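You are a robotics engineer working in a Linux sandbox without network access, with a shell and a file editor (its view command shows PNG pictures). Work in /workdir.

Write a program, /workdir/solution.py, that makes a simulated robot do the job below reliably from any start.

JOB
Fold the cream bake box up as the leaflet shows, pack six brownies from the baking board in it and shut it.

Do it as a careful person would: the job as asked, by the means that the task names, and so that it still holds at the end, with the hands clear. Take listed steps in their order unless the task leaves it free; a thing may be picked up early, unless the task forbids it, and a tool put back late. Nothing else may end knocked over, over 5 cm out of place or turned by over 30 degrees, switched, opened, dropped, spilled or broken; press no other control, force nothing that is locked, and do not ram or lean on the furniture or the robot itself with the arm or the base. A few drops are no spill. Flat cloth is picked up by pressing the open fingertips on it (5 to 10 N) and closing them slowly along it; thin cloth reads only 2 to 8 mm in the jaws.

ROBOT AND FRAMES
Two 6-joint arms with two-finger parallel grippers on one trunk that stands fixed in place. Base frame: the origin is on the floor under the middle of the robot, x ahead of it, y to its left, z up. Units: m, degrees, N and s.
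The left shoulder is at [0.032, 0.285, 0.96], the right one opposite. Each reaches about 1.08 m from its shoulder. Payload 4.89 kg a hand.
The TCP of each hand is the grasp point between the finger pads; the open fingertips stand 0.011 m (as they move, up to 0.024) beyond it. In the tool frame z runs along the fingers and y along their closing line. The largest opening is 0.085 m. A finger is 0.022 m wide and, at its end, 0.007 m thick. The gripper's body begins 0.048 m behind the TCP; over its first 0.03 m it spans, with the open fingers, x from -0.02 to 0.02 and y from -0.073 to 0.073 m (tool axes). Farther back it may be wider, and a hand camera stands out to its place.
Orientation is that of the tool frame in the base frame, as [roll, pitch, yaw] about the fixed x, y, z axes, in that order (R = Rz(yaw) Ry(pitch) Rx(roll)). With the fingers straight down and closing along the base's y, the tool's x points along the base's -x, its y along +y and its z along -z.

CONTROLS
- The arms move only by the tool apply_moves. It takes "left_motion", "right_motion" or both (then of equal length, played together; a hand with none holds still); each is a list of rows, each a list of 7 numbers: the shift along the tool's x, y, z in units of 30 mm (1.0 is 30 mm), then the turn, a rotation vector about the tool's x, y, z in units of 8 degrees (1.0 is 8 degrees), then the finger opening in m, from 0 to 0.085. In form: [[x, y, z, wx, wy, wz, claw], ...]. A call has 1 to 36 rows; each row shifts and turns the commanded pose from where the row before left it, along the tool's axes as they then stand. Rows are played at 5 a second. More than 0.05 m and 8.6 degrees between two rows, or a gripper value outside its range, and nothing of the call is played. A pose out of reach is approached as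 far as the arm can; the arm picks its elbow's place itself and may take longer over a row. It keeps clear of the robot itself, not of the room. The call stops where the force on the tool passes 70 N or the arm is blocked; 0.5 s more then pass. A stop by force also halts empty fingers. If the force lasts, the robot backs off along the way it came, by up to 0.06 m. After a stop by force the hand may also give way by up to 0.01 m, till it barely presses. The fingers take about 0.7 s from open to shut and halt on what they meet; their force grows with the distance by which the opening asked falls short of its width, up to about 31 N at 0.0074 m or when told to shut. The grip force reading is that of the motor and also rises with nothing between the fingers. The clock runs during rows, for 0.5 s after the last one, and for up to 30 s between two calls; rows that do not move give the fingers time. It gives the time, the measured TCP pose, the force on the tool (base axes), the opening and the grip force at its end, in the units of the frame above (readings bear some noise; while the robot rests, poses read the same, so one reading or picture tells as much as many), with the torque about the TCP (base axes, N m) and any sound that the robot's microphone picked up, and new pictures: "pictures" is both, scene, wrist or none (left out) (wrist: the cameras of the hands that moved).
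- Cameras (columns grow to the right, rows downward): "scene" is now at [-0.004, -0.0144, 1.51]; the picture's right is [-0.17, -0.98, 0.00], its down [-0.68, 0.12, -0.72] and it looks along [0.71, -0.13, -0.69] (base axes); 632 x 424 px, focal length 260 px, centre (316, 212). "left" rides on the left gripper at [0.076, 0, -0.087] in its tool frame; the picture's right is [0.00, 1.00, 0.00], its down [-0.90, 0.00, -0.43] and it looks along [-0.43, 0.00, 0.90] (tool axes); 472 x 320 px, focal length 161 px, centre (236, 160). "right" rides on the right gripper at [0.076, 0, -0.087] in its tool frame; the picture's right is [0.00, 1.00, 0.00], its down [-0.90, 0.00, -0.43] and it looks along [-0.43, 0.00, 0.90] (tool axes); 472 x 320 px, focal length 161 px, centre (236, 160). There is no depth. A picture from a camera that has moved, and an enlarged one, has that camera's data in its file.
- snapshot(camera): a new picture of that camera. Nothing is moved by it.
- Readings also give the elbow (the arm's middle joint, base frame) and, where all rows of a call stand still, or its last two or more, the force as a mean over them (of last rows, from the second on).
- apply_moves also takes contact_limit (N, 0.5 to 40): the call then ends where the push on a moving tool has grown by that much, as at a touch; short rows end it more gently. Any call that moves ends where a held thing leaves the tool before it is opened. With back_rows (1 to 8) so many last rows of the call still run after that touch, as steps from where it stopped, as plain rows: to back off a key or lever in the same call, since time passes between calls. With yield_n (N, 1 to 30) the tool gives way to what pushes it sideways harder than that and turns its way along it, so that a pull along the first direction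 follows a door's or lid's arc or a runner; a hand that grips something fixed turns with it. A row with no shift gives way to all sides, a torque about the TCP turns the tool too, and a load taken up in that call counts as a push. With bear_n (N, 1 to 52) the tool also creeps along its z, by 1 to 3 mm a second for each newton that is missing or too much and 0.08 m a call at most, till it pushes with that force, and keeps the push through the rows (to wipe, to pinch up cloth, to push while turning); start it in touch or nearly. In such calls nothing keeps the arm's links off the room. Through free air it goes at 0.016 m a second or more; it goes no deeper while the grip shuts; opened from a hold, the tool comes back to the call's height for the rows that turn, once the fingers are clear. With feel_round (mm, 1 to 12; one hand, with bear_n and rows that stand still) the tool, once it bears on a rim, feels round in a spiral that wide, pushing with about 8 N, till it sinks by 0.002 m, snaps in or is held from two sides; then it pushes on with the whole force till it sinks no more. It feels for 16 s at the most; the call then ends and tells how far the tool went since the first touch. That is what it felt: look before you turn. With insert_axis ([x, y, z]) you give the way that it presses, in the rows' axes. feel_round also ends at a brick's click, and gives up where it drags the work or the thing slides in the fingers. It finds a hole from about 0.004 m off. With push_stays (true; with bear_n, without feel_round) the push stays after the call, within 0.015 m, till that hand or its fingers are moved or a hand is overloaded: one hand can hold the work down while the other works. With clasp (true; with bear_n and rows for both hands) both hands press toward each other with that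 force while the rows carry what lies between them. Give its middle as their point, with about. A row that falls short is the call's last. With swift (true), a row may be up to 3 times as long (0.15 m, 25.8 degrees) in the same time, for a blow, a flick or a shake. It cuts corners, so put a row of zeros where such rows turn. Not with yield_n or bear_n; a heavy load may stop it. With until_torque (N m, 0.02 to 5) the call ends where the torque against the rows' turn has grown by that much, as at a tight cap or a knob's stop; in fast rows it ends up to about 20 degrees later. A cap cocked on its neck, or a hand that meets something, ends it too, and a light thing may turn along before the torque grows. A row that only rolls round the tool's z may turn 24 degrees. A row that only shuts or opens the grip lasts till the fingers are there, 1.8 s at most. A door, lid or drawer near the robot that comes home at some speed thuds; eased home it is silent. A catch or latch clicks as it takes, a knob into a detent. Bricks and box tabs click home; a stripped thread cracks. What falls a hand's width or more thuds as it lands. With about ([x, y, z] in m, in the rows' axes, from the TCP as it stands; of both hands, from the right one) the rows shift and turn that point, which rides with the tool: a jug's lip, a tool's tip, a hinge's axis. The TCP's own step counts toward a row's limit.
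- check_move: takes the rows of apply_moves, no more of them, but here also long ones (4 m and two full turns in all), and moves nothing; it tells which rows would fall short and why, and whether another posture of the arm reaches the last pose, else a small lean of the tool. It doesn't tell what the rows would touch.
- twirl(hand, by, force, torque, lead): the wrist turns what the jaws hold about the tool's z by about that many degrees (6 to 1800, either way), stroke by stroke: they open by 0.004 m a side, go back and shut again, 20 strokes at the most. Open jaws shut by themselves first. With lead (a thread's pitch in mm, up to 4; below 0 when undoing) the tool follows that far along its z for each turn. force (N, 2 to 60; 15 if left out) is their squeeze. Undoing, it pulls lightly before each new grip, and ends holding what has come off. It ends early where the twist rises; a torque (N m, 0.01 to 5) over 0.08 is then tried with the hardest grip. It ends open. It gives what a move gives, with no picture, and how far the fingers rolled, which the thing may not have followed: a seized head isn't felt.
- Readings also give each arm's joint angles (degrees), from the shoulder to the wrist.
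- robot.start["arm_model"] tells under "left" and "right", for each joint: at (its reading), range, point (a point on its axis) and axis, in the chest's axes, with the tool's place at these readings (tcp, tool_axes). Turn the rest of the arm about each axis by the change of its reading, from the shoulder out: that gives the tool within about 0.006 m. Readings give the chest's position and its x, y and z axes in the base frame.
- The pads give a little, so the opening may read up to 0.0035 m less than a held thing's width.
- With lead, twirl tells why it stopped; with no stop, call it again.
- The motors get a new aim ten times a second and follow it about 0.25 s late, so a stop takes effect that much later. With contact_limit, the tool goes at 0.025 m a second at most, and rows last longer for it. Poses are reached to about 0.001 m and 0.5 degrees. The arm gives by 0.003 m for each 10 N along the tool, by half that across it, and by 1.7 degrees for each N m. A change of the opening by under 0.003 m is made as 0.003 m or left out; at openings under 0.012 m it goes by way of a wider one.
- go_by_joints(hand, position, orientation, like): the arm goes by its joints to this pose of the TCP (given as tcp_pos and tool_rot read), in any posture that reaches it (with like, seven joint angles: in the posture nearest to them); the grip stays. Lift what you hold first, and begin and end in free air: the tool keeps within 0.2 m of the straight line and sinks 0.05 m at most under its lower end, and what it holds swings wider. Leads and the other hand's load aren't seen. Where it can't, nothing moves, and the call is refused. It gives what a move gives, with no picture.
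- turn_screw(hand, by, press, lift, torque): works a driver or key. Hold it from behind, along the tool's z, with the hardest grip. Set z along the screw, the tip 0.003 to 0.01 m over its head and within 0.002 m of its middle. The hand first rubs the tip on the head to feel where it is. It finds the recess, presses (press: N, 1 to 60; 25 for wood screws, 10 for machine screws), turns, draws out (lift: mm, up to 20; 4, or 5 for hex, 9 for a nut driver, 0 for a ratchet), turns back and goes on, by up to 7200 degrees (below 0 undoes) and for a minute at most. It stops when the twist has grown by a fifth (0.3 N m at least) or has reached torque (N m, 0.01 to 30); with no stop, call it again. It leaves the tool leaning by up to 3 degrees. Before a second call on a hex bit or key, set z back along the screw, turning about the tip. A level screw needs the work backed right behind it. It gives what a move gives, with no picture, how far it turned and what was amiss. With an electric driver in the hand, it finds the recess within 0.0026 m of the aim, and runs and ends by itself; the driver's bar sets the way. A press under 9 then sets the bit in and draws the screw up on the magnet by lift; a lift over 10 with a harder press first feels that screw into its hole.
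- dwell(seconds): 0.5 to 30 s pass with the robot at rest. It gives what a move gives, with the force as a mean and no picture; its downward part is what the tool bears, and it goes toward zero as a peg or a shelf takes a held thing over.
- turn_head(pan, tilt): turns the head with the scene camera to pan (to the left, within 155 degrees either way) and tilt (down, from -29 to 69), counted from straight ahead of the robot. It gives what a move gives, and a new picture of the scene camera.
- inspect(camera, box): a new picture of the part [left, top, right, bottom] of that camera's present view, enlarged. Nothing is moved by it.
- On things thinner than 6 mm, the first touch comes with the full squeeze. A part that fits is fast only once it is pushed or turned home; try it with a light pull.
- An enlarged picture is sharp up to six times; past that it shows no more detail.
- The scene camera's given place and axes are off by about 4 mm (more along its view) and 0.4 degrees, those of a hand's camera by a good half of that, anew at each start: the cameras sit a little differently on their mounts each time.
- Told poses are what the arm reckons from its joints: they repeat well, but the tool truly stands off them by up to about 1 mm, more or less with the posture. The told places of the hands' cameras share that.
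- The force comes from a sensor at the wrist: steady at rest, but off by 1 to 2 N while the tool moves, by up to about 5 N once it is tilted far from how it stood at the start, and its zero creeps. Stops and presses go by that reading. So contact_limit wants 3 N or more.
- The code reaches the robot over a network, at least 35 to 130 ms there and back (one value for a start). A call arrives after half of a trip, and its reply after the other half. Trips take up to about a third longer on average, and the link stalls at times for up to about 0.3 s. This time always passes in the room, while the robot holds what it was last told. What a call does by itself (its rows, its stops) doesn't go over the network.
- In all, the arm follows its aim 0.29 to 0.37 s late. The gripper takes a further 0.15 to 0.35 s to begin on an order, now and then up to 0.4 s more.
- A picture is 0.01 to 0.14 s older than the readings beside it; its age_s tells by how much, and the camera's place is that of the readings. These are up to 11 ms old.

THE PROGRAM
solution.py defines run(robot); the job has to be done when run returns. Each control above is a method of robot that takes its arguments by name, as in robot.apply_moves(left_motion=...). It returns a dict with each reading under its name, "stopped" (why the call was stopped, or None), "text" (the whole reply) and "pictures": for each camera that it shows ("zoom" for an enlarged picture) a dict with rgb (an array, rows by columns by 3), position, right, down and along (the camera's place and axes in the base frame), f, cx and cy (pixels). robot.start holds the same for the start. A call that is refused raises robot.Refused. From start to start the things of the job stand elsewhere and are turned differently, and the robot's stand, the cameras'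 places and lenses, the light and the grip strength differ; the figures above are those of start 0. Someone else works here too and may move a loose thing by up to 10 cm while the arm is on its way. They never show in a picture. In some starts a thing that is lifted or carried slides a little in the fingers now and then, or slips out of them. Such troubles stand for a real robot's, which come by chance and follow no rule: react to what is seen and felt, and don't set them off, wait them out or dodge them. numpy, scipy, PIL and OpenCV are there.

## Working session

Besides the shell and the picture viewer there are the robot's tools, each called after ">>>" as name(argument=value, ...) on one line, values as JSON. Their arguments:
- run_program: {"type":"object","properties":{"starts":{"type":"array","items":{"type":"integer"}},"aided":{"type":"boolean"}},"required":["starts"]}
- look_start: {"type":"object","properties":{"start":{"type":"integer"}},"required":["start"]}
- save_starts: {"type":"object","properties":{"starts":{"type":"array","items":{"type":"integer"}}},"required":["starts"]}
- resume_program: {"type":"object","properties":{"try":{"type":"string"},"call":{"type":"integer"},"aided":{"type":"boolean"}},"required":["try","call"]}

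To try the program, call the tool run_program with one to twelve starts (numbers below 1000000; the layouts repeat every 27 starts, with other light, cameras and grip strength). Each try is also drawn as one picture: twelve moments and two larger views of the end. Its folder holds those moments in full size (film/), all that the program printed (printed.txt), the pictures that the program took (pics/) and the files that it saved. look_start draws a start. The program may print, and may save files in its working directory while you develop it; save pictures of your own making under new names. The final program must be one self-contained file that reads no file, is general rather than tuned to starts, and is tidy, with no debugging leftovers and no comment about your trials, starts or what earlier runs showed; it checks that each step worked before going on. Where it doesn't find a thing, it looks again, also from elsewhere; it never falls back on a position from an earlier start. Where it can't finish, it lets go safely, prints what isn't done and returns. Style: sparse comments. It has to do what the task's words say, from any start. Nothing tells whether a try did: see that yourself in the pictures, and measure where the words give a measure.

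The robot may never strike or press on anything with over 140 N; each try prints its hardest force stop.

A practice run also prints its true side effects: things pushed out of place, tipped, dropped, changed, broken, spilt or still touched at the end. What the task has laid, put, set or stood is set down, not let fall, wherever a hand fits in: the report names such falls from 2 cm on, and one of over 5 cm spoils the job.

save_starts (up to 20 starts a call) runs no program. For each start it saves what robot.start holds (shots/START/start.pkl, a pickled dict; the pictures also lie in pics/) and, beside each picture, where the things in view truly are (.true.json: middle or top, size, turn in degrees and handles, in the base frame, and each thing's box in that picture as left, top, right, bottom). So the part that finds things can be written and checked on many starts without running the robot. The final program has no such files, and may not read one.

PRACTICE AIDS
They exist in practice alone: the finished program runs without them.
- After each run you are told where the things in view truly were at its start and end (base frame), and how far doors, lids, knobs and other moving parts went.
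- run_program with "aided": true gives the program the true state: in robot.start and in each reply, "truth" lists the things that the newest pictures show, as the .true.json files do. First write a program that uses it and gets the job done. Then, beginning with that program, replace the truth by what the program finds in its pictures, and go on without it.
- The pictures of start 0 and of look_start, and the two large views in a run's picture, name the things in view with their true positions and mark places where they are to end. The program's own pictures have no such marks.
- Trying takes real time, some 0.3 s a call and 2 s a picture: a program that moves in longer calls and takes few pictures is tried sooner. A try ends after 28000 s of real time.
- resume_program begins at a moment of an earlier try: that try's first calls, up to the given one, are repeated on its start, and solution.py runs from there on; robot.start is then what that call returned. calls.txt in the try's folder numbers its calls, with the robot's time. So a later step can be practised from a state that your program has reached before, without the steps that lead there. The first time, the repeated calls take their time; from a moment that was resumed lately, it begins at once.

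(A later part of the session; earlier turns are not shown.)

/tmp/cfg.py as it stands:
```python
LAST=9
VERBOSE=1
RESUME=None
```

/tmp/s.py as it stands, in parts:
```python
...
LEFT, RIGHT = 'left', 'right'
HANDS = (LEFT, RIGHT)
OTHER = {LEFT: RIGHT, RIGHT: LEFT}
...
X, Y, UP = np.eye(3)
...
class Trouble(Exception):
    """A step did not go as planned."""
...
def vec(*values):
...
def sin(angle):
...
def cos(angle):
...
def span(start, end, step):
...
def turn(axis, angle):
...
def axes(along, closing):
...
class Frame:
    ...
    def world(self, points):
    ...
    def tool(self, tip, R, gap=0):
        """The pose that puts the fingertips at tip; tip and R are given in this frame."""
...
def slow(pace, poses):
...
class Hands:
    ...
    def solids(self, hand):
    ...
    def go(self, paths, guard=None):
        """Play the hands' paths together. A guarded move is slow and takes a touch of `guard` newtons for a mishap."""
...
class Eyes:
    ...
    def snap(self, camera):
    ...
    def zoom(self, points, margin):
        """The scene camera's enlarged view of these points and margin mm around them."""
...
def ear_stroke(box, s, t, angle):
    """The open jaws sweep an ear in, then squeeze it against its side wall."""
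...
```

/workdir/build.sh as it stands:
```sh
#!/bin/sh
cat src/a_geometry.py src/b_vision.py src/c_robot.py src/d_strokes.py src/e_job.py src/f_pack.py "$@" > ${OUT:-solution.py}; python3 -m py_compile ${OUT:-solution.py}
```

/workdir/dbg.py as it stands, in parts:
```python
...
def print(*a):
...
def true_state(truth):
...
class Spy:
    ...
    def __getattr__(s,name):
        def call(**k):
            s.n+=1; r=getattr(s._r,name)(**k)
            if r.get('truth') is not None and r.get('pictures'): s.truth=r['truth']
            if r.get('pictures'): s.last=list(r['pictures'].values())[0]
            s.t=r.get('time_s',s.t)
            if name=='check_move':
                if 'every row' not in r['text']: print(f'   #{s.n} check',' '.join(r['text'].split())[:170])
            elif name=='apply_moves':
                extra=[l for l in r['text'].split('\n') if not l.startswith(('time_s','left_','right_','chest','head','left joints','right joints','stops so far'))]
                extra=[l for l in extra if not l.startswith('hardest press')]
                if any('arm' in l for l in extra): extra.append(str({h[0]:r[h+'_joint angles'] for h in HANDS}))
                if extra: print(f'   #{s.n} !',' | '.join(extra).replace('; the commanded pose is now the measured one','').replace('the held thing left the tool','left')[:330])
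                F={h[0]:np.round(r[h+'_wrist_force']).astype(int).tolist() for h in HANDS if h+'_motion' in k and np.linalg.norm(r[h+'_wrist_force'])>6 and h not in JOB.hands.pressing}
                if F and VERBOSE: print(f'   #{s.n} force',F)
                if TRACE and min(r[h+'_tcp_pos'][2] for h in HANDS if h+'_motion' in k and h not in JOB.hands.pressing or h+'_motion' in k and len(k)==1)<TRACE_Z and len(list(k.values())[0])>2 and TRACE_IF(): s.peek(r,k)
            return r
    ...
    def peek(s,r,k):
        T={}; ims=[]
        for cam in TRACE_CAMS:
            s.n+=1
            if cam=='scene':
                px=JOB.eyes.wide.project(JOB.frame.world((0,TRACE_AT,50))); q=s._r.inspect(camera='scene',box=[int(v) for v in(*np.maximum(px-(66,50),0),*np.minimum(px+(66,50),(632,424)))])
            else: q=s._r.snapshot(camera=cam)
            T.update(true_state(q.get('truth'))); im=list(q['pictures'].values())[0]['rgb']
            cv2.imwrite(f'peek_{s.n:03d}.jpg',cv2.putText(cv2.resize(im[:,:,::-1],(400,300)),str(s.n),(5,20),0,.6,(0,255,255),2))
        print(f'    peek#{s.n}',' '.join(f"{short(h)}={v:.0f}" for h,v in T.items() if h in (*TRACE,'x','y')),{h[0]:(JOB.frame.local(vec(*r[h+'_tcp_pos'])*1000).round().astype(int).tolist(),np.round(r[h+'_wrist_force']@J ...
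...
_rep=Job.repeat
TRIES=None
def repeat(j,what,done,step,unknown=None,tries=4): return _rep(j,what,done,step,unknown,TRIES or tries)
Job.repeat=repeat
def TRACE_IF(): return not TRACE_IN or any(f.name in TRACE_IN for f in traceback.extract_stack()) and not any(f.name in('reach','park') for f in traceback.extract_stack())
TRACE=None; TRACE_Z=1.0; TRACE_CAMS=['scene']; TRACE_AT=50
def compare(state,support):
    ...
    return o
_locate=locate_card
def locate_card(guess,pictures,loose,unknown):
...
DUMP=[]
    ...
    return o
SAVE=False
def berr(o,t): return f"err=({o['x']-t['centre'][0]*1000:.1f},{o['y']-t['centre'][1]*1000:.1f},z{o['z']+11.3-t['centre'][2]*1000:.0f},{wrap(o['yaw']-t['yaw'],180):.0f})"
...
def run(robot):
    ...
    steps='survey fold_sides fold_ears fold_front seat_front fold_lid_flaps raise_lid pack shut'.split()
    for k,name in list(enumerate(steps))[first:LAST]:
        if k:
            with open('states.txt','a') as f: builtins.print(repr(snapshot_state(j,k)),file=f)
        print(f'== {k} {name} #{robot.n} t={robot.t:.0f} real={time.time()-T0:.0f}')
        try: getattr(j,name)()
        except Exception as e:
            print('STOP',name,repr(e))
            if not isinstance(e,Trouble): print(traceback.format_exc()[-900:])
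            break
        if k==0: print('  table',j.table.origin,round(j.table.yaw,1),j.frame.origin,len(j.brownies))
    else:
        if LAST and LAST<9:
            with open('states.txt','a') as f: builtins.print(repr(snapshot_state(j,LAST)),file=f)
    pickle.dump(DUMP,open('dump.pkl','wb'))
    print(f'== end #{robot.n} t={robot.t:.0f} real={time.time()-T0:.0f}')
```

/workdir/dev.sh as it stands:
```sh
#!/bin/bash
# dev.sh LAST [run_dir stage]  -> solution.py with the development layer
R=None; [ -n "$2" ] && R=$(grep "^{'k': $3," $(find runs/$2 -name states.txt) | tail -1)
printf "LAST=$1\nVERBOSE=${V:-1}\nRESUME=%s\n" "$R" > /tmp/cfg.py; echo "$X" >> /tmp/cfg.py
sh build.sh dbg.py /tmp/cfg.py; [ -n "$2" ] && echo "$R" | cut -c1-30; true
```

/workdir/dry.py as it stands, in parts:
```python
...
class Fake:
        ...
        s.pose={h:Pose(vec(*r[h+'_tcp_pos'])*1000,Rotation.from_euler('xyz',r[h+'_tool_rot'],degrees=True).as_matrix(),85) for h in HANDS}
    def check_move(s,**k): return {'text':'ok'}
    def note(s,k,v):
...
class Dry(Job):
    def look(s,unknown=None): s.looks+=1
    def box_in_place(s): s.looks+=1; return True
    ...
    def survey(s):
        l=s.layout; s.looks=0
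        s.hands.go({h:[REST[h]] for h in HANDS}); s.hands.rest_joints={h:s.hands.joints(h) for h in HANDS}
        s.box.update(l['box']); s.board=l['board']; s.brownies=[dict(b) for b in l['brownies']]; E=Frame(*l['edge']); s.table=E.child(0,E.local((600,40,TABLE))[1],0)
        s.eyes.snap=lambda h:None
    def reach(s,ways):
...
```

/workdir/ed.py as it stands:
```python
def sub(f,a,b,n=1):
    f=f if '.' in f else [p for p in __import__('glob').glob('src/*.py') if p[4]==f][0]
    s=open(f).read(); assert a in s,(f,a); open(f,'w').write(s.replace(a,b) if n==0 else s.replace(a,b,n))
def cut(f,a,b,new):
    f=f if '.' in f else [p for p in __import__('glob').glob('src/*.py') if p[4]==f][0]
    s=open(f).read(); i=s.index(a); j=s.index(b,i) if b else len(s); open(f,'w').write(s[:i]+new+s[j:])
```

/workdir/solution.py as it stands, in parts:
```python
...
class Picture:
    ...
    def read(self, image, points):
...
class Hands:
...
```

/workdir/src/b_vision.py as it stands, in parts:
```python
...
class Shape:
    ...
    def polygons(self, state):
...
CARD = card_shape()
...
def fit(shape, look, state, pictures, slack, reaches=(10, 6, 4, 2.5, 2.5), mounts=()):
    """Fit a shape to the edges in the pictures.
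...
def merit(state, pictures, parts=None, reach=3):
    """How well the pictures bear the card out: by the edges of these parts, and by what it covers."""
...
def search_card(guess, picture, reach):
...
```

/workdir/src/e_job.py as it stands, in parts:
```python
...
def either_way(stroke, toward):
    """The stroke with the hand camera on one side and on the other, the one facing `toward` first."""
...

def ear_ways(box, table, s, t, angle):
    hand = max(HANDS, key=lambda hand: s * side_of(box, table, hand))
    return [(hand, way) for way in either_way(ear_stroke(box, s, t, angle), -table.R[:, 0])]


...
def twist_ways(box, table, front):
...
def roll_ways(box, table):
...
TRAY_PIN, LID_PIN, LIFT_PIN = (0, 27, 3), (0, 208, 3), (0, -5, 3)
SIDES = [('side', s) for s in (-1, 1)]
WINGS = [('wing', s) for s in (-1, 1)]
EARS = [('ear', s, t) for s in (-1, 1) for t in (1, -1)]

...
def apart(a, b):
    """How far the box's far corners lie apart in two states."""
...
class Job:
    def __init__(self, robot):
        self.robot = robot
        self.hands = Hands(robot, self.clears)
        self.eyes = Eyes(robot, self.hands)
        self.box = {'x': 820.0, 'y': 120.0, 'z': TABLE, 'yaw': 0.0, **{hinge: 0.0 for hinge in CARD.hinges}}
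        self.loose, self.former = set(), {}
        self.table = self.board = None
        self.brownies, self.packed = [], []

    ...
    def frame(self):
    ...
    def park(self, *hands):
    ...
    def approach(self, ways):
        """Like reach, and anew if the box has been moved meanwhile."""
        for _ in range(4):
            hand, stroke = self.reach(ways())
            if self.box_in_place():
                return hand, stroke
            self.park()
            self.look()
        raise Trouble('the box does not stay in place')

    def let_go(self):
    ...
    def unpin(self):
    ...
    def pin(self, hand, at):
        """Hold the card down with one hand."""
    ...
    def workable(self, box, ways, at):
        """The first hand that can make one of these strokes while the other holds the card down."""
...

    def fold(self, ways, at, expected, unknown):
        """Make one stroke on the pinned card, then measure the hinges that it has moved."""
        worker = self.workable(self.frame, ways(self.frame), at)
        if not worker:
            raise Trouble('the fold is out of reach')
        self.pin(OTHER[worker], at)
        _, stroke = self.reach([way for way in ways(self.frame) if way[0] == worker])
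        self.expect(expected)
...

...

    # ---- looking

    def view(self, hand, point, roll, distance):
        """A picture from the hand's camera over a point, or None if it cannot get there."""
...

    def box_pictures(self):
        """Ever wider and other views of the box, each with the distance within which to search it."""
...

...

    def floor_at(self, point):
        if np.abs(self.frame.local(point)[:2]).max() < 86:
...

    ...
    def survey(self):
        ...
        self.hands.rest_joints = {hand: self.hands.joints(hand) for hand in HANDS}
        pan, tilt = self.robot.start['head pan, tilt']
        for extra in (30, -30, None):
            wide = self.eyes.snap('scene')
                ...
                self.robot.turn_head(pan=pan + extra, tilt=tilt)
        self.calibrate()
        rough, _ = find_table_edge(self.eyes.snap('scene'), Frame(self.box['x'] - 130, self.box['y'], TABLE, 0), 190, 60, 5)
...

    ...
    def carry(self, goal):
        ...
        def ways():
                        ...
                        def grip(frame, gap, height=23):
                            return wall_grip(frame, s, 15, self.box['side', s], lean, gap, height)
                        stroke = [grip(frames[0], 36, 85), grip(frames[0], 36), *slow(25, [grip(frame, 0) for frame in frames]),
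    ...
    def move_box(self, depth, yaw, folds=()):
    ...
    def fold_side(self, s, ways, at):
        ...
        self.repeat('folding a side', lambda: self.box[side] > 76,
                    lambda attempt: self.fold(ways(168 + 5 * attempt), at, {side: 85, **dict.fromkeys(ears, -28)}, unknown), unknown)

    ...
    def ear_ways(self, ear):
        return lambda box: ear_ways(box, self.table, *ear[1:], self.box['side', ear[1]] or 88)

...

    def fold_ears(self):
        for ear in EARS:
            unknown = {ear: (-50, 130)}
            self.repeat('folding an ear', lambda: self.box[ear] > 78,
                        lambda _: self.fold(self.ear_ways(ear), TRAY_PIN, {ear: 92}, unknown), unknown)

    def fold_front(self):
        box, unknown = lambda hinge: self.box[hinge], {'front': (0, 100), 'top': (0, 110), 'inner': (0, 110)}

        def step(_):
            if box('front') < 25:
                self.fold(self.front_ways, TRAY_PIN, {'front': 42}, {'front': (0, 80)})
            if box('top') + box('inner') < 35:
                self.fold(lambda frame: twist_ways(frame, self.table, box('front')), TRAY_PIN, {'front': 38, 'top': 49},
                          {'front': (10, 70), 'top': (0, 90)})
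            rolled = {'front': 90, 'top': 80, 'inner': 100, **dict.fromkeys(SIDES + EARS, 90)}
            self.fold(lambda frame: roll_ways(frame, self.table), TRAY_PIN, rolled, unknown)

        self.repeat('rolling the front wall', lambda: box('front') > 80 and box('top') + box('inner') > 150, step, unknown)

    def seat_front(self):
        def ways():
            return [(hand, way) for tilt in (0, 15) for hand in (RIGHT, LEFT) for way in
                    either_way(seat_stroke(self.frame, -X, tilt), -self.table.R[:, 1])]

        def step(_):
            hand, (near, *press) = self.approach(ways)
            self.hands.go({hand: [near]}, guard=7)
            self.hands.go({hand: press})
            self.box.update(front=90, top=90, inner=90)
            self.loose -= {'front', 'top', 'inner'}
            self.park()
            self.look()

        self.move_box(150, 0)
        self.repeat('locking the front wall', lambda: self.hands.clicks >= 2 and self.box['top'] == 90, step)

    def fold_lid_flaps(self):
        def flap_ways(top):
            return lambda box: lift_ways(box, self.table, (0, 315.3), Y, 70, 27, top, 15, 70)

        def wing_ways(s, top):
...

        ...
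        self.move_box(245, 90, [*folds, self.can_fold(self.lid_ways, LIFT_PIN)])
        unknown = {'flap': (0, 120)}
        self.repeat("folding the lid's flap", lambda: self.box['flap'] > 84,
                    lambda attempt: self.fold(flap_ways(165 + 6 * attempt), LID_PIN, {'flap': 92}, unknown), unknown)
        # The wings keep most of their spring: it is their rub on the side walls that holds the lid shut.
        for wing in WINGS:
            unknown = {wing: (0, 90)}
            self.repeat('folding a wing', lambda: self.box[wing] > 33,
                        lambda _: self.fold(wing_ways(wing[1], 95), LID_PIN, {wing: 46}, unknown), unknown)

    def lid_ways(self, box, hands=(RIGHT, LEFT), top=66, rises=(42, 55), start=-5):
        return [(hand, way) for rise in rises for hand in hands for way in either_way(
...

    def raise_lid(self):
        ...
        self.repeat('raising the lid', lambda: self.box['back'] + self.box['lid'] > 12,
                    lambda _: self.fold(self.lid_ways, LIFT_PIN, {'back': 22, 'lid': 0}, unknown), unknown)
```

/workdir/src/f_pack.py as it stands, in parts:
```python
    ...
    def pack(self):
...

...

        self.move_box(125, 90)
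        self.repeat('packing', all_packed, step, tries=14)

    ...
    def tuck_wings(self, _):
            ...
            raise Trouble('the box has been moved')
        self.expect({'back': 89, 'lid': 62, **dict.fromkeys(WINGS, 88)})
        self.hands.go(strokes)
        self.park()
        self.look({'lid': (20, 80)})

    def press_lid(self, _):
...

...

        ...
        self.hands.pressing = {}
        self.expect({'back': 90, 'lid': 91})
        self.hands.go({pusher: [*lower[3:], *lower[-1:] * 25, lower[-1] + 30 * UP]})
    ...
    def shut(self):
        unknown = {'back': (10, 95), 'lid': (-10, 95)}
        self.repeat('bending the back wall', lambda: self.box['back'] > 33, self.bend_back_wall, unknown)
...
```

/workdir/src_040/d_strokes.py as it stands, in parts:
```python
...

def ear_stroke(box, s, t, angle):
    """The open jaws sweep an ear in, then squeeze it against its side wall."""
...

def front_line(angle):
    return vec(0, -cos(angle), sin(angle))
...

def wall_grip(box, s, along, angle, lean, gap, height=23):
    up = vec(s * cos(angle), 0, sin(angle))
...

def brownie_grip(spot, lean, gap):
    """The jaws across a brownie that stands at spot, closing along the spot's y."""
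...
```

```bash
cd /workdir; export OMP_NUM_THREADS=1; python3 - <<'EOF'
from ed import *
sub('e','''        self.loose, self.former = set(), {}
''','''        self.loose, self.former, self.unknown, self.close = set(), {}, {}, None
''')
cut('e','    def fold(self, ways','    # ---- looking','''    def fold(self, ways, at, *expected):
        """Make one stroke on the pinned card, then measure the hinges that it has moved."""
        worker = self.workable(self.frame, ways(self.frame), at)
        if not worker:
            raise Trouble('the fold is out of reach')
        self.pin(OTHER[worker], at)
        _, stroke = self.reach([way for way in ways(self.frame) if way[0] == worker])
        self.expect(*expected)
        self.hands.go({worker: stroke})
        self.park()
        self.look()

    def repeat(self, what, done, step, tries=4):
        """Do a step till it has worked."""
        for attempt in range(tries):
            if done():
                return
            try:
                step(attempt)
            except Trouble as trouble:
                print(f'{what}: {trouble}; trying again')
                self.let_go()
                self.look()
        if not done():
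            raise Trouble(f'{what} did not work')

''')
cut('e','    def box_pictures(self):','    def floor_at','''    def zoom(self, margin):
        return self.eyes.zoom(np.vstack(CARD.polygons(self.box)), margin)

    def from_above(self, at, distance):
        """One hand camera's picture of this place on the box, if either hand gets there."""
        self.unpin()
        picture = next(filter(None, (self.view(hand, self.frame.world(at), 0, distance) for hand in (RIGHT, LEFT))), None)
        self.park()
        return [picture] if picture else []

    def box_pictures(self):
        """Ever wider and other views of the box, each with the distance within which to search it."""
        near = self.from_above(self.close, 220) if self.close else []
        yield [self.zoom(30), *near], 0
        self.park()
        yield [self.zoom(130)], 130
        self.unpin()
        yield [self.zoom(320)], 320
        yield [*self.from_above((0, 0, 0), 340), self.zoom(150)], 150

    def expect(self, angles, unknown, close=None):
        """Note where a stroke is to leave these hinges. The next look searches the unknown ones
        through their ranges, and sees the place `close` from near by."""
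        self.former, self.unknown, self.close = {hinge: self.box[hinge] for hinge in angles}, unknown, close
        self.box.update(angles)
        self.loose.update(angles)

    def find_box(self, pictures, reach):
        guesses = [self.box, {**self.box, **self.former}] if self.former else [self.box]
        guesses += [search_card(guess, pictures[0], reach) for guess in guesses if reach]
        return max((locate_card(guess, pictures, self.loose, self.unknown) for guess in guesses),
                   key=lambda result: merit(result[0], pictures))

    def look(self):
        """Find the box and the angles of its hinges."""
        for pictures, reach in self.box_pictures():
            state, support = self.find_box(pictures, reach)
            if support > (0.7 if reach else 0.82):
                self.box, self.former, self.unknown, self.close = state, {}, {}, None
                return
        raise Trouble('the box is not to be seen')

    def box_in_place(self):
        state, support = self.find_box([self.zoom(30)], 0)
        if support < 0.85:
            state, support = self.find_box([self.zoom(110)], 110)
        return support > 0.55 and apart(state, self.box) < 5

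    def find_blank(self, mounts, pictures=()):
        """Fit the flat blank and these cameras' mounts to each other."""
        state, support = fit(CARD, card_look, self.box, [self.zoom(40), *pictures], {'x': 30, 'y': 30, 'yaw': 10},
                             (24, 18, 12, 8, 6, 4, 2.5, 2.5), mounts)
        if support > 0.75:
            self.box = state
        return support > 0.75

    def calibrate(self):
        """Find the blank and correct all three cameras on it."""
        mounts = [(self.eyes.mounts['scene'], vec(4, 4, 10, 0.4, 0.4, 0.4))]
        mounts += [(self.eyes.mounts[hand], vec(2.3, 2.3, 5, 0.25, 0.25, 0.25)) for hand in HANDS]
        pan, tilt = self.robot.start['head pan, tilt']
        for extra in (0, 0, 0, 20, -20):
            if extra:
                self.robot.turn_head(pan=pan + extra, tilt=tilt)
            for mount, _ in mounts:
                mount[:] = 0
            self.box = search_card(self.box, self.eyes.snap('scene'), 320)
            if self.find_blank(mounts[:1]):
                pictures = []
                for hand, along in ((LEFT, 250), (RIGHT, -130)):
                    pictures += [self.view(hand, self.frame.world((0, along, 0)), *view) for view in ((-65, 300), (0, 170), (65, 300))]
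                    self.park()
                if self.box_in_place() and self.find_blank(mounts, filter(None, pictures)):
                    return
        raise Trouble('the blank is not to be seen')

''')
cut('e',"        pan, tilt = self.robot.start['head pan, tilt']\n        for extra in (30","        self.calibrate()","")
sub('e',"wall_grip(frame, s, 15, self.box['side', s], lean, gap, height)","wall_grip(frame, s, 15, lean, gap, height)")
cut('d','def wall_grip','def brownie_grip','''def squeeze_stroke(box, along, lean):
    """The jaws squeeze the rolled wall flat at its foot and draw it down."""
    def at(height, gap):
        return box.tool((along, -87.5, height + 11 * abs(sin(lean))), axes(X * sin(lean) - UP * cos(lean), Y), gap)

    return [at(85, 44), at(15, 44), *slow(3, [*[at(15, 0)] * 2, *[at(5, 0)] * 5, at(12, 0), at(12, 40)]), at(85, 40)]


def wall_grip(box, s, along, lean, gap, height=23):
    return box.tool((s * 86.5, along, 1.5 + height + 11 * abs(sin(lean))), axes(-UP, X) @ turn(Y, lean), gap)


''')
cut('d','def ear_stroke','def front_line','''def ear_stroke(box, s, t):
    """The open jaws sweep an ear in, then squeeze it against its side wall, which they leave upright."""
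    def at(depth, along, height=20, gap=50, angle=88):
        up, inward = vec(s * cos(angle), 0, sin(angle)), vec(-s * sin(angle), 0, cos(angle))
        return box.tool(vec(s * 86.5, t * 88.1, 1.5) + inward * depth + t * Y * along + up * height, axes(-up, inward), gap)

    sweep = [at(33 * sin(a) - 1.5 * cos(a) - 11 * np.clip((100 - a) / 20, 0, 1) - 25, 33 * cos(a) + 1.5 * sin(a) + 11)
             for a in span(-30, 125, 14)]
    squeeze = [at(2, -24), *[at(2, -24, 20, 10, 93)] * 5, at(4, -24, 65, 13, 93)]
    return [at(-72, 40, 70), *slow(14, [at(-72, 40), *sweep, *squeeze])]


''')
sub('e','def ear_ways(box, table, s, t, angle):','def ear_ways(box, table, s, t):')
sub('e','ear_stroke(box, s, t, angle)','ear_stroke(box, s, t)')
sub('e',"*ear[1:], self.box['side', ear[1]] or 88)","*ear[1:])")
sub('e',"{side: 85, **dict.fromkeys(ears, -28)}, unknown), unknown)","{side: 85, **dict.fromkeys(ears, -28)}, unknown))")
cut('e','    def fold_ears','    def fold_lid_flaps','''    def fold_ears(self):
        for ear in EARS:
            self.repeat('folding an ear', lambda: self.box[ear] > 78,
                        lambda _: self.fold(self.ear_ways(ear), TRAY_PIN, {ear: 92}, {ear: (-50, 130)}))

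    def fold_front(self):
        def step(_):
            if self.box['front'] < 25:
                self.fold(self.front_ways, TRAY_PIN, {'front': 42}, {'front': (0, 80)})
            if self.box['top'] + self.box['inner'] < 35:
                self.fold(lambda box: twist_ways(box, self.table, self.box['front']), TRAY_PIN, {'front': 38, 'top': 49},
                          {'front': (10, 70), 'top': (0, 90)})
            rolled = {'front': 90, 'top': 80, 'inner': 100, **dict.fromkeys(SIDES + EARS, 90)}
            self.fold(lambda box: roll_ways(box, self.table), TRAY_PIN, rolled,
                      {'front': (0, 100), 'inner': (0, 130), 'top': (0, 110)}, (0, -50, 50))

        self.repeat('rolling the front wall', lambda: self.box['front'] > 80 and self.box['top'] + self.box['inner'] > 150, step)

    def seat_front(self):
        def ways(stroke, *options):
            return lambda: [(hand, way) for option in options for hand in (RIGHT, LEFT)
                            for way in either_way(stroke(self.frame, *option), -self.table.R[:, 1])]

        def work(ways):
            hand, (near, *rest) = self.approach(ways)
            self.hands.go({hand: [near]}, guard=7)
            self.hands.go({hand: rest})
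            self.park()

        def step(attempt):
            if attempt:
                work(ways(squeeze_stroke, *(((0, 45, -45)[attempt % 3], lean) for lean in (0, 15, -15))))
            work(ways(seat_stroke, (-X, 0), (-X, 15)))
            self.box.update(front=90, top=90, inner=90)
            self.loose -= {'front', 'top', 'inner'}
            self.look()

        self.move_box(150, 0)
        self.repeat('locking the front wall', lambda: self.hands.clicks >= 2 and self.box['top'] == 90, step, 5)

''')
cut('e',"        unknown = {'flap': (0, 120)}","    def lid_ways",'''        self.repeat("folding the lid's flap", lambda: self.box['flap'] > 84,
                    lambda attempt: self.fold(flap_ways(165 + 6 * attempt), LID_PIN, {'flap': 92}, {'flap': (0, 120)}))
        # The wings keep most of their spring: it is their rub on the side walls that holds the lid shut.
        for wing in WINGS:
            self.repeat('folding a wing', lambda: self.box[wing] > 33,
                        lambda _: self.fold(wing_ways(wing[1], 95), LID_PIN, {wing: 46}, {wing: (0, 90)}))

''')
sub('e',"{'back': 22, 'lid': 0}, unknown), unknown)","{'back': 22, 'lid': 0}, unknown))")
sub('f',"self.repeat('packing', all_packed, step, tries=14)","self.repeat('packing', all_packed, step, 14)")
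sub('f',"""        self.expect({'back': 89, 'lid': 62, **dict.fromkeys(WINGS, 88)})
        self.hands.go(strokes)
        self.park()
        self.look({'lid': (20, 80)})""","""        self.expect({'back': 90, 'lid': 60, **dict.fromkeys(WINGS, 88)}, LID_RANGES)
        self.hands.go(strokes)
        self.park()
        self.look()""")
sub('f',"self.expect({'back': 90, 'lid': 91})","self.expect({'back': 90, 'lid': 91, 'flap': 90}, {**LID_RANGES, 'flap': (50, 110)}, (0, -130, 50))")
sub('f',"""        self.park()
        self.look({'lid': (40, 95)})""","""        self.park()
        self.robot.dwell(seconds=5)
        self.look()""")
cut('f',"        unknown = {'back': (10, 95)","\n\ndef run",'''        self.repeat('bending the back wall', lambda: self.box['back'] > 33, self.bend_back_wall)
        self.repeat('tucking the wings in', lambda: self.box['back'] > 80 and min(self.box[wing] for wing in WINGS) > 68, self.tuck_wings)
        self.repeat('shutting the lid', lambda: self.box['back'] + self.box['lid'] > 174, self.press_lid)
''')
sub('e',"EARS = [","LID_RANGES = {'back': (10, 95), 'lid': (-10, 95), **dict.fromkeys(WINGS, (10, 95))}\nEARS = [")
sub('dbg.py',"def repeat(j,what,done,step,unknown=None,tries=4): return _rep(j,what,done,step,unknown,TRIES or tries)","def repeat(j,what,done,step,tries=4): return _rep(j,what,done,step,TRIES or tries)")
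cut('dbg.py','_locate=locate_card','DUMP=[]','''_find=Job.find_box
def find_box(j,pictures,reach):
    guess=dict(j.box); former=dict(j.former); t0=time.process_time()
    state,support=_find(j,pictures,reach)
    who=traceback.extract_stack()[-2].name
    text=compare(state,support)
    if who=='box_in_place': text=' '.join(text.split()[:2])+f' d={apart(state,guess):.1f}'
    print(f'  #{j.robot.n} t={j.robot.t:.0f} {"here" if who=="box_in_place" else who}{reach or ""}',text)
    DUMP.append(dict(n=j.robot.n,guess=guess,guesses=[guess]+[{**guess,**former}]*bool(former),loose=list(j.loose),unknown=dict(j.unknown),state=dict(state),truth=true_state(j.robot.truth),
        mounts={k:v.copy() for k,v in j.eyes.mounts.items()},pics=[(p.n,p.camera,p.solids) for p in pictures],reach=reach))
    return state,support
Job.find_box=find_box
_pic=Eyes.picture
def picture(e,data,camera):
    p=_pic(e,data,camera); p.n=e.robot.n; p.camera=camera; p.solids=[x.astype(np.float32) for h in HANDS for x in e.hands.solids(h)]; return p
Eyes.picture=picture
_blank=Job.find_blank
def find_blank(j,mounts,pictures=()):
    ok=_blank(j,mounts,pictures); print(f'  #{j.robot.n} blank',ok,compare(j.box,0)[:22],*(m for m,_ in mounts)); return ok
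Job.find_blank=find_blank
''')
sub('dbg.py',"if r.get('truth') is not None and r.get('pictures'): s.truth=r['truth']","""if name=='apply_moves' and s.truth and not any(f.name in('view','from_above') for f in traceback.extract_stack()): s.truth=None
            if r.get('truth') is not None and r.get('pictures'): s.truth=list({t['name'] if t['name']!='brownie' else str(np.round(t['centre'],2)):t for t in (s.truth or [])+r['truth']}.values())""")
sub('dbg.py',"""            if not isinstance(e,Trouble): print(traceback.format_exc()[-900:])
""","""            if not isinstance(e,Trouble): print(traceback.format_exc()[-900:])
            elif LETGO: j.let_go()
""")
sub('dbg.py',"SAVE=False","SAVE=False; LETGO=True")
sub('dry.py',"def look(s,unknown=None): s.looks+=1","""def look(s):
        s.looks+=1
        if s.close: s.used.append('v%d'%len(s.from_above(s.close,220)))
        s.close=None""")
sub('dry.py',"s.eyes.snap=lambda h:None","s.eyes.snap=lambda h:1")
sub('dry.py',"    def check_move(s,**k)","    def dwell(s,seconds): s.t+=seconds\n    def check_move(s,**k)")
EOF
grep -n "self.look(\|unknown" src/e_job.py src/f_pack.py | grep -v "look()" | cut -c1-170; time python3 dry.py 0 3 14 8 | cut -c1-420
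```

```text
src/e_job.py:77:        self.loose, self.former, self.unknown, self.close = set(), {}, {}, None
src/e_job.py:226:    def expect(self, angles, unknown, close=None):
src/e_job.py:227:        """Note where a stroke is to leave these hinges. The next look searches the unknown ones
src/e_job.py:229:        self.former, self.unknown, self.close = {hinge: self.box[hinge] for hinge in angles}, unknown, close
src/e_job.py:236:        return max((locate_card(guess, pictures, self.loose, self.unknown) for guess in guesses),
src/e_job.py:244:                self.box, self.former, self.unknown, self.close = state, {}, {}, None
src/e_job.py:409:        unknown = {side: (0, 120), **{ear: (-60, 10) for ear in ears}}
src/e_job.py:411:                    lambda attempt: self.fold(ways(168 + 5 * attempt), at, {side: 85, **dict.fromkeys(ears, -28)}, unknown))
src/e_job.py:509:        unknown = {'back': (0, 60), 'lid': (-10, 20)}
src/e_job.py:511:                    lambda _: self.fold(self.lid_ways, LIFT_PIN, {'back': 22, 'lid': 0}, unknown))
0 |l r l @0 l l r|r l l l r r|r r r r v1|@0 l r1|@0 l2 l r r r l|l r|@0 l2 r12(33,-52) r12(-32,-53) r12(32,-0) r12(-32,-1) r12(32,52) r12(-32,51)|l r l r r l r2 v1 t=674 looks=74 cpu=5 
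3 |l r l @140 l1 l r|r l l l r r|r r r r v1|@60 l r1|@60 l l r r r l|l r|@60 l r12(33,-52) r12(-32,-53) r12(32,-0) r12(-32,-1) r12(32,52) r12(-33,51)|l r l r r l r2 v1 t=678 looks=74 cpu=5 
8 |l l r1 @100 l l r|r l l l r r|r r r r v1|@20 l r1|@20 l l r r r l|l r|@20 l2 r12(33,-52) r12(-32,-53) r12(32,-0) r12(-32,-1) r12(32,52) r12(-32,51)|l r l r r l r2 v1 t=667 looks=74 cpu=5 
14 |l r3 l @200 l l r|r3 l l l r r|r3 l l1 l1 r1 v1|@180 l r|@160 l r3 l l r r3 l|r l2|@160 l l12(33,-53) r12(-32,-53) l12(32,-0) r12(-32,-1) l12(33,52) r12(-33,52)|r l3 l r l r r1 v1 t=701 looks=78 cpu=8 sides:leaflet-33 e_lid:leaflet-49 shut:leaflet-34
real	0m13.550s
user	0m24.074s
sys	0m0.122s
```

```bash
cd /workdir; export OMP_NUM_THREADS=1; python3 - <<'EOF'
from ed import *
sub('dbg.py',"TRACE=None; TRACE_Z","""_go=Hands.go
def go(h,paths,guard=None):
    global ROWS
    ROWS=TRACE_ROWS if TRACE and TRACE_IF() else 36
    try: return _go(h,paths,guard)
    finally: ROWS=36
Hands.go=go; TRACE_ROWS=8
TRACE=None; TRACE_Z""")
sub('dbg.py',"else: q=s._r.snapshot(camera=cam)","else: q=s._r.snapshot(camera=next(h for h in HANDS if h+'_motion' in k and (h not in JOB.hands.pressing or len(k)==1)) if cam=='hand' else cam)")
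sub('dbg.py',"f.name in('reach','park')","f.name in('reach','park','pin','unpin','carry')")
EOF
X="TRACE=['front','top','inner',('side',1),('side',-1),('ear',1,-1),('ear',-1,-1)]; TRACE_ROWS=7; TRACE_Z=.93; TRACE_AT=-90; TRACE_IN=('fold_front','seat_front'); TRACE_CAMS=['scene','hand']" bash dev.sh 5; python3 -c "import ast;ast.parse(open('solution.py').read())"
```

```text
(no output)
```

>>> run_program(starts=[17,20,3,8,1,5], aided=true)

```text
start 17: the program ran to its end; ended at 408 s after 235 calls; force stops 1, the hardest at 70 N; side effects: none; picture: runs/042_start17/film.png
truly, at the start (base frame, m): cream bake box middle [0.821, 0.234, 0.741], turned 14.0 degrees; brownie middle [0.858, -0.097, 0.761], turned 113.0 degrees; cream bake box inside top [0.821, 0.236, 0.743], turned 14.0 degrees; brownie middle [0.965, -0.131, 0.761], turned 115.0 degrees; brownie middle [0.89, -0.166, 0.761], turned 115.0 degrees; brownie middle [0.814, -0.2, 0.761], turned 115.0 degrees; brownie middle [0.933, -0.062, 0.761], turned 110.0 degrees; brownie middle [0.782, -0.131, 0.761], turned 118.0 degrees; cream bake box left side middle [0.712, 0.208, 0.741], turned to 0.0 degrees (shut 90.0, open 0.0); cream bake box left back ear middle [0.685, 0.321, 0.741], turned to 0.0 degrees (shut 90.0, open 0.0); cream bake box left front ear middle [0.74, 0.094, 0.741], turned to -0.0 degrees (shut 90.0, open 0.0); cream bake box back wall middle [0.793, 0.348, 0.741], turned to -0.0 degrees (shut 90.0, open 0.0); cream bake box left lid wing middle [0.667, 0.436, 0.741], turned to 0.0 degrees (shut 90.0, open 0.0); cream bake box front wall middle [0.849, 0.12, 0.741], turned to -0.0 degrees (shut 90.0, open 0.0); cream bake box wall top middle [0.856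, 0.092, 0.741], turned to -0.0 degrees (shut 90.0, open 0.0); cream bake box inner wall middle [0.863, 0.065, 0.741], turned to 0.0 degrees (shut 90.0, open 0.0)
truly, at the end (base frame, m): cream bake box middle [0.813, 0.099, 0.742], turned 0.0 degrees; brownie middle [0.858, -0.097, 0.761], turned 113.0 degrees; cream bake box inside top [0.813, 0.1, 0.743], turned 0.0 degrees; brownie middle [0.965, -0.131, 0.761], turned 115.0 degrees; brownie middle [0.89, -0.166, 0.761], turned 115.0 degrees; brownie middle [0.814, -0.2, 0.761], turned 115.0 degrees; brownie middle [0.933, -0.062, 0.761], turned 110.0 degrees; brownie middle [0.782, -0.131, 0.761], turned 118.0 degrees; cream bake box left lid wing middle [0.713, 0.332, 0.742], turned to 0.0 degrees (shut 90.0, open 0.0); cream bake box lid flap middle [0.815, 0.435, 0.742], turned to 0.0 degrees (shut 90.0, open 0.0)
truly, parts that move: cream bake box left side turns from 90 (shut) to 0 (open) degrees: 0 at the start, 0 to 140.7 on the way, 90 at the end; cream bake box left back ear turns from 90 (shut) to 0 (open) degrees: 0 at the start, -19.7 to 88.9 on the way, 88.7 at the end; cream bake box left front ear turns from 90 (shut) to 0 (open) degrees: -0 at the start, -19.7 to 92.9 on the way, 89.6 at the end; cream bake box back wall turns from 90 (shut) to 0 (open) degrees: -0 at the start, -0.1 to 0.5 on the way, -0 at the end; cream bake box left lid wing turns from 90 (shut) to 0 (open) degrees: 0 at the start, 0 to 0 on the way, 0 at the end; cream bake box front wall turns from 90 (shut) to 0 (open) degrees: -0 at the start, -0.1 to 90.6 on the way, 89.4 at the end; cream bake box wall top turns from 90 (shut) to 0 (open) degrees: -0 at the start, -0 to 98.3 on the way, 90.4 at the end; cream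 bake box inner wall turns from 90 (shut) to 0 (open) degrees: 0 at the start, 0 to 110.2 on the way, 88.8 at the end

start 20: the program ran to its end; ended at 537 s after 312 calls; force stops 0; side effects: none; picture: runs/042_start20/film.png
truly, at the start (base frame, m): cream bake box middle [0.795, 0.206, 0.741], turned -11.0 degrees; brownie middle [0.856, -0.061, 0.761], turned -45.0 degrees; cream bake box inside top [0.796, 0.207, 0.743], turned -11.0 degrees; brownie middle [0.798, -0.12, 0.761], turned -44.0 degrees; brownie middle [0.852, -0.173, 0.761], turned -47.0 degrees; brownie middle [0.794, -0.233, 0.761], turned -49.0 degrees; brownie middle [0.91, -0.114, 0.761], turned -42.0 degrees; brownie middle [0.74, -0.179, 0.761], turned -45.0 degrees; cream bake box left back ear middle [0.708, 0.342, 0.741], turned to 0.0 degrees (shut 90.0, open 0.0); cream bake box left side middle [0.685, 0.228, 0.741], turned to 0.0 degrees (shut 90.0, open 0.0); cream bake box back wall middle [0.818, 0.321, 0.741], turned to -0.0 degrees (shut 90.0, open 0.0); cream bake box left lid wing middle [0.741, 0.454, 0.741], turned to 0.0 degrees (shut 90.0, open 0.0); cream bake box lid middle [0.84, 0.43, 0.741], turned to 0.0 degrees (shut 90.0, open 0.0); cream bake box left front ear middle [0.663, 0.112, 0.741], turned to -0.0 degrees (shut 90.0, open 0.0); cream bake box right back ear middle [0.928, 0.298, 0.741], turned to 0.0 degrees (shut 90.0, open 0.0); cream bake box front wall middle [0.772, 0.091, 0.741], turned to -0.0 degrees (shut 90.0, open 0.0)
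truly, at the end (base frame, m): cream bake box middle [0.766, 0.121, 0.742], turned 0.0 degrees; brownie middle [0.856, -0.061, 0.761], turned -45.0 degrees; cream bake box inside top [0.766, 0.122, 0.743], turned 0.0 degrees; brownie middle [0.798, -0.12, 0.761], turned -44.0 degrees; brownie middle [0.852, -0.173, 0.761], turned -47.0 degrees; brownie middle [0.794, -0.233, 0.761], turned -49.0 degrees; brownie middle [0.91, -0.114, 0.761], turned -42.0 degrees; brownie middle [0.74, -0.179, 0.761], turned -45.0 degrees; cream bake box left lid wing middle [0.663, 0.353, 0.742], turned to 0.0 degrees (shut 90.0, open 0.0); cream bake box lid flap middle [0.765, 0.457, 0.742], turned to 0.0 degrees (shut 90.0, open 0.0); cream bake box lid middle [0.765, 0.35, 0.741], turned to 0.1 degrees (shut 90.0, open 0.0)
truly, parts that move: cream bake box left back ear turns from 90 (shut) to 0 (open) degrees: 0 at the start, -45 to 89.1 on the way, 88.1 at the end; cream bake box left side turns from 90 (shut) to 0 (open) degrees: 0 at the start, 0 to 151.2 on the way, 89.9 at the end; cream bake box back wall turns from 90 (shut) to 0 (open) degrees: -0 at the start, -0.2 to -0 on the way, -0.1 at the end; cream bake box left lid wing turns from 90 (shut) to 0 (open) degrees: 0 at the start, 0 to 0 on the way, 0 at the end; cream bake box lid turns from 90 (shut) to 0 (open) degrees: 0 at the start, 0 to 0.1 on the way, 0.1 at the end; cream bake box left front ear turns from 90 (shut) to 0 (open) degrees: -0 at the start, -45 to 92.4 on the way, 89.6 at the end; cream bake box right back ear turns from 90 (shut) to 0 (open) degrees: 0 at the start, -50.9 to 90.4 on the way, 88.9 at the end; cream bake box front wall turns from 90 (shut) to 0 (open) degrees: -0 at the start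, -0 to 90.6 on the way, 89.4 at the end

start 3: the program ran to its end; ended at 496 s after 274 calls; force stops 0; side effects: none; picture: runs/042_start3/film.png
truly, at the start (base frame, m): cream bake box middle [0.786, 0.222, 0.741], turned 18.0 degrees; brownie middle [0.729, -0.252, 0.761], turned -165.0 degrees; cream bake box inside top [0.785, 0.224, 0.743], turned 18.0 degrees; brownie middle [0.77, -0.074, 0.761], turned -168.0 degrees; brownie middle [0.803, -0.237, 0.761], turned -168.0 degrees; brownie middle [0.712, -0.171, 0.761], turned -170.0 degrees; brownie middle [0.695, -0.09, 0.761], turned -173.0 degrees; brownie middle [0.786, -0.155, 0.761], turned -168.0 degrees; cream bake box left side middle [0.679, 0.187, 0.741], turned to 0.0 degrees (shut 90.0, open 0.0); cream bake box left back ear middle [0.643, 0.298, 0.741], turned to 0.0 degrees (shut 90.0, open 0.0); cream bake box left front ear middle [0.716, 0.076, 0.741], turned to -0.0 degrees (shut 90.0, open 0.0); cream bake box back wall middle [0.749, 0.334, 0.741], turned to -0.0 degrees (shut 90.0, open 0.0); cream bake box left lid wing middle [0.616, 0.411, 0.741], turned to 0.0 degrees (shut 90.0, open 0.0); baking board middle [0.749, -0.163, 0.745], turned -168.0 degrees; cream bake box front wall middle [0.823, 0.111, 0.741], turned to -0.0 degrees (shut 90.0, open 0.0); cream bake box wall top middle [0.832, 0.083, 0.741], turned to -0.0 degrees (shut 90.0, open 0.0)
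truly, at the end (base frame, m): cream bake box middle [0.767, 0.101, 0.742], turned 0.0 degrees; brownie middle [0.729, -0.252, 0.761], turned -165.0 degrees; cream bake box inside top [0.767, 0.102, 0.743], turned 0.0 degrees; brownie middle [0.77, -0.074, 0.761], turned -168.0 degrees; brownie middle [0.803, -0.237, 0.761], turned -168.0 degrees; brownie middle [0.712, -0.171, 0.761], turned -170.0 degrees; brownie middle [0.695, -0.09, 0.761], turned -173.0 degrees; brownie middle [0.786, -0.155, 0.761], turned -168.0 degrees; cream bake box lid flap middle [0.765, 0.437, 0.742], turned to 0.0 degrees (shut 90.0, open 0.0); cream bake box left lid wing middle [0.664, 0.333, 0.742], turned to 0.0 degrees (shut 90.0, open 0.0); cream bake box lid middle [0.766, 0.33, 0.741], turned to 0.0 degrees (shut 90.0, open 0.0)
truly, parts that move: cream bake box left side turns from 90 (shut) to 0 (open) degrees: 0 at the start, 0 to 152.1 on the way, 90.1 at the end; cream bake box left back ear turns from 90 (shut) to 0 (open) degrees: 0 at the start, -48.5 to 89.4 on the way, 88.4 at the end; cream bake box left front ear turns from 90 (shut) to 0 (open) degrees: -0 at the start, -48.5 to 92.3 on the way, 89.7 at the end; cream bake box back wall turns from 90 (shut) to 0 (open) degrees: -0 at the start, -0.1 to 0.1 on the way, -0 at the end; cream bake box left lid wing turns from 90 (shut) to 0 (open) degrees: 0 at the start, 0 to 0 on the way, 0 at the end; cream bake box front wall turns from 90 (shut) to 0 (open) degrees: -0 at the start, -0.1 to 90.6 on the way, 89.4 at the end; cream bake box wall top turns from 90 (shut) to 0 (open) degrees: -0 at the start, -0 to 97.6 on the way, 88.8 at the end; cream bake box lid flap turns from 90 (shut) to 0 (open) degrees: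 0 at the start, 0 to 0 on the way, 0 at the end

start 8: the program ran to its end; ended at 392 s after 222 calls; force stops 0; side effects: none; picture: runs/042_start8/film.png
truly, at the start (base frame, m): cream bake box middle [0.803, 0.248, 0.741], turned -30.0 degrees; brownie middle [0.839, -0.112, 0.761], turned -172.0 degrees; cream bake box inside top [0.803, 0.25, 0.743], turned -30.0 degrees; brownie middle [0.789, -0.288, 0.761], turned -168.0 degrees; brownie middle [0.776, -0.206, 0.761], turned -174.0 degrees; brownie middle [0.852, -0.195, 0.761], turned -171.0 degrees; brownie middle [0.864, -0.277, 0.761], turned -172.0 degrees; brownie middle [0.764, -0.124, 0.761], turned -176.0 degrees; cream bake box left front ear middle [0.647, 0.202, 0.741], turned to -0.0 degrees (shut 90.0, open 0.0); cream bake box left side middle [0.705, 0.304, 0.741], turned to 0.0 degrees (shut 90.0, open 0.0); baking board middle [0.814, -0.2, 0.745], turned -172.0 degrees; cream bake box front wall middle [0.744, 0.147, 0.741], turned to -0.0 degrees (shut 90.0, open 0.0); cream bake box wall top middle [0.73, 0.122, 0.741], turned to -0.0 degrees (shut 90.0, open 0.0); cream bake box inner wall middle [0.716, 0.097, 0.741], turned to 0.0 degrees (shut 90.0, open 0.0); cream bake box left back ear middle [0.764, 0.405, 0.741], turned to 0.0 degrees (shut 90.0, open 0.0)
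truly, at the end (base frame, m): cream bake box middle [0.766, 0.06, 0.742], turned 0.0 degrees; brownie middle [0.839, -0.112, 0.761], turned -172.0 degrees; cream bake box inside top [0.766, 0.061, 0.743], turned 0.0 degrees; brownie middle [0.789, -0.288, 0.761], turned -168.0 degrees; brownie middle [0.776, -0.206, 0.761], turned -174.0 degrees; brownie middle [0.852, -0.195, 0.761], turned -171.0 degrees; brownie middle [0.864, -0.277, 0.761], turned -172.0 degrees; brownie middle [0.764, -0.124, 0.761], turned -176.0 degrees; cream bake box lid flap middle [0.766, 0.396, 0.742], turned to 0.0 degrees (shut 90.0, open 0.0); cream bake box left lid wing middle [0.664, 0.292, 0.742], turned to 0.0 degrees (shut 90.0, open 0.0)
truly, parts that move: cream bake box left front ear turns from 90 (shut) to 0 (open) degrees: -0 at the start, -31.9 to 93.2 on the way, 89.6 at the end; cream bake box left side turns from 90 (shut) to 0 (open) degrees: 0 at the start, 0 to 147.9 on the way, 90.5 at the end; cream bake box front wall turns from 90 (shut) to 0 (open) degrees: -0 at the start, -0.1 to 90.6 on the way, 89.5 at the end; cream bake box wall top turns from 90 (shut) to 0 (open) degrees: -0 at the start, -0 to 98.4 on the way, 93.1 at the end; cream bake box inner wall turns from 90 (shut) to 0 (open) degrees: 0 at the start, 0 to 110.5 on the way, 86.1 at the end; cream bake box left back ear turns from 90 (shut) to 0 (open) degrees: 0 at the start, -31.8 to 89 on the way, 88.5 at the end; cream bake box left lid wing turns from 90 (shut) to 0 (open) degrees: 0 at the start, 0 to 0 on the way, 0 at the end; cream bake box lid turns from 90 (shut) to 0 (open) degrees: 0 at the start, 0 to 0 on the way, -0 at the end

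start 1: the program ran to its end; ended at 464 s after 271 calls; force stops 0; side effects: none; picture: runs/042_start1/film.png
truly, at the start (base frame, m): cream bake box middle [0.807, 0.224, 0.741], turned -10.0 degrees; brownie middle [0.87, -0.2, 0.761], turned -120.0 degrees; cream bake box inside top [0.807, 0.225, 0.743], turned -10.0 degrees; brownie middle [0.796, -0.161, 0.761], turned -123.0 degrees; brownie middle [0.832, -0.094, 0.761], turned -118.0 degrees; brownie middle [0.905, -0.133, 0.761], turned -118.0 degrees; brownie middle [0.943, -0.239, 0.761], turned -115.0 degrees; brownie middle [0.979, -0.172, 0.761], turned -118.0 degrees; cream bake box left side middle [0.696, 0.244, 0.741], turned to 0.0 degrees (shut 90.0, open 0.0); cream bake box left back ear middle [0.718, 0.359, 0.741], turned to 0.0 degrees (shut 90.0, open 0.0); cream bake box left front ear middle [0.675, 0.129, 0.741], turned to -0.0 degrees (shut 90.0, open 0.0); cream bake box back wall middle [0.828, 0.339, 0.741], turned to -0.0 degrees (shut 90.0, open 0.0); cream bake box front wall middle [0.785, 0.108, 0.741], turned to -0.0 degrees (shut 90.0, open 0.0); cream bake box wall top middle [0.78, 0.08, 0.741], turned to -0.0 degrees (shut 90.0, open 0.0); cream bake box left lid wing middle [0.749, 0.471, 0.741], turned to 0.0 degrees (shut 90.0, open 0.0); cream bake box inner wall middle [0.775, 0.052, 0.741], turned to 0.0 degrees (shut 90.0, open 0.0)
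truly, at the end (base frame, m): cream bake box middle [0.815, 0.081, 0.742], turned 0.0 degrees; brownie middle [0.87, -0.2, 0.761], turned -120.0 degrees; cream bake box inside top [0.815, 0.083, 0.743], turned 0.0 degrees; brownie middle [0.796, -0.161, 0.761], turned -123.0 degrees; brownie middle [0.832, -0.094, 0.761], turned -118.0 degrees; brownie middle [0.905, -0.133, 0.761], turned -118.0 degrees; brownie middle [0.943, -0.239, 0.761], turned -115.0 degrees; brownie middle [0.979, -0.172, 0.761], turned -118.0 degrees; cream bake box left lid wing middle [0.712, 0.314, 0.742], turned to 0.0 degrees (shut 90.0, open 0.0); cream bake box lid flap middle [0.814, 0.418, 0.742], turned to 0.3 degrees (shut 90.0, open 0.0)
truly, parts that move: cream bake box left side turns from 90 (shut) to 0 (open) degrees: 0 at the start, 0 to 151.5 on the way, 90 at the end; cream bake box left back ear turns from 90 (shut) to 0 (open) degrees: 0 at the start, -46.3 to 89.8 on the way, 88.6 at the end; cream bake box left front ear turns from 90 (shut) to 0 (open) degrees: -0 at the start, -46.3 to 93.4 on the way, 89.6 at the end; cream bake box back wall turns from 90 (shut) to 0 (open) degrees: -0 at the start, -0 to 0.3 on the way, -0 at the end; cream bake box front wall turns from 90 (shut) to 0 (open) degrees: -0 at the start, -0.2 to 90.6 on the way, 89.4 at the end; cream bake box wall top turns from 90 (shut) to 0 (open) degrees: -0 at the start, -0 to 98.2 on the way, 91.1 at the end; cream bake box left lid wing turns from 90 (shut) to 0 (open) degrees: 0 at the start, 0 to 0 on the way, 0 at the end; cream bake box inner wall turns from 90 (shut) to 0 (open) degrees: 0 at the start, 0 to 109.6 on the way, 88.1 at the end

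start 5: the program ran to its end; ended at 388 s after 222 calls; force stops 0; side effects: none; picture: runs/042_start5/film.png
truly, at the start (base frame, m): cream bake box middle [0.763, 0.232, 0.741], turned -10.0 degrees; brownie middle [0.891, -0.125, 0.761], turned -9.0 degrees; cream bake box inside top [0.764, 0.233, 0.743], turned -10.0 degrees; brownie middle [0.952, -0.219, 0.761], turned -11.0 degrees; brownie middle [0.966, -0.137, 0.761], turned -6.0 degrees; brownie middle [0.864, -0.288, 0.761], turned -10.0 degrees; brownie middle [0.939, -0.301, 0.761], turned -14.0 degrees; brownie middle [0.877, -0.207, 0.761], turned -9.0 degrees; cream bake box left front ear middle [0.632, 0.136, 0.741], turned to -0.0 degrees (shut 90.0, open 0.0); cream bake box left side middle [0.653, 0.251, 0.741], turned to 0.0 degrees (shut 90.0, open 0.0); cream bake box front wall middle [0.743, 0.116, 0.741], turned to -0.0 degrees (shut 90.0, open 0.0); cream bake box wall top middle [0.738, 0.088, 0.741], turned to -0.0 degrees (shut 90.0, open 0.0); cream bake box inner wall middle [0.733, 0.06, 0.741], turned to 0.0 degrees (shut 90.0, open 0.0); baking board middle [0.915, -0.213, 0.745], turned -9.0 degrees; cream bake box left back ear middle [0.674, 0.366, 0.741], turned to 0.0 degrees (shut 90.0, open 0.0)
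truly, at the end (base frame, m): cream bake box middle [0.766, 0.04, 0.742], turned 0.0 degrees; brownie middle [0.891, -0.125, 0.761], turned -9.0 degrees; cream bake box inside top [0.766, 0.042, 0.743], turned 0.0 degrees; brownie middle [0.952, -0.219, 0.761], turned -11.0 degrees; brownie middle [0.966, -0.137, 0.761], turned -6.0 degrees; brownie middle [0.864, -0.288, 0.761], turned -10.0 degrees; brownie middle [0.939, -0.301, 0.761], turned -14.0 degrees; brownie middle [0.877, -0.207, 0.761], turned -9.0 degrees; cream bake box lid flap middle [0.766, 0.377, 0.742], turned to 0.0 degrees (shut 90.0, open 0.0); cream bake box left lid wing middle [0.664, 0.273, 0.742], turned to 0.0 degrees (shut 90.0, open 0.0)
truly, parts that move: cream bake box left front ear turns from 90 (shut) to 0 (open) degrees: -0 at the start, -35.9 to 93 on the way, 89.6 at the end; cream bake box left side turns from 90 (shut) to 0 (open) degrees: 0 at the start, 0 to 148.9 on the way, 90.1 at the end; cream bake box front wall turns from 90 (shut) to 0 (open) degrees: -0 at the start, -0.2 to 90.6 on the way, 89.5 at the end; cream bake box wall top turns from 90 (shut) to 0 (open) degrees: -0 at the start, -0 to 98.2 on the way, 94.7 at the end; cream bake box inner wall turns from 90 (shut) to 0 (open) degrees: 0 at the start, 0 to 110.5 on the way, 84.5 at the end; cream bake box left back ear turns from 90 (shut) to 0 (open) degrees: 0 at the start, -35.9 to 89.4 on the way, 88.4 at the end; cream bake box left lid wing turns from 90 (shut) to 0 (open) degrees: 0 at the start, 0 to 0 on the way, 0 at the end; cream bake box lid flap turns from 90 (shut) to 0 (open) degrees: 0 at the start, 0 to 0 on the way, 0 at the end
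```

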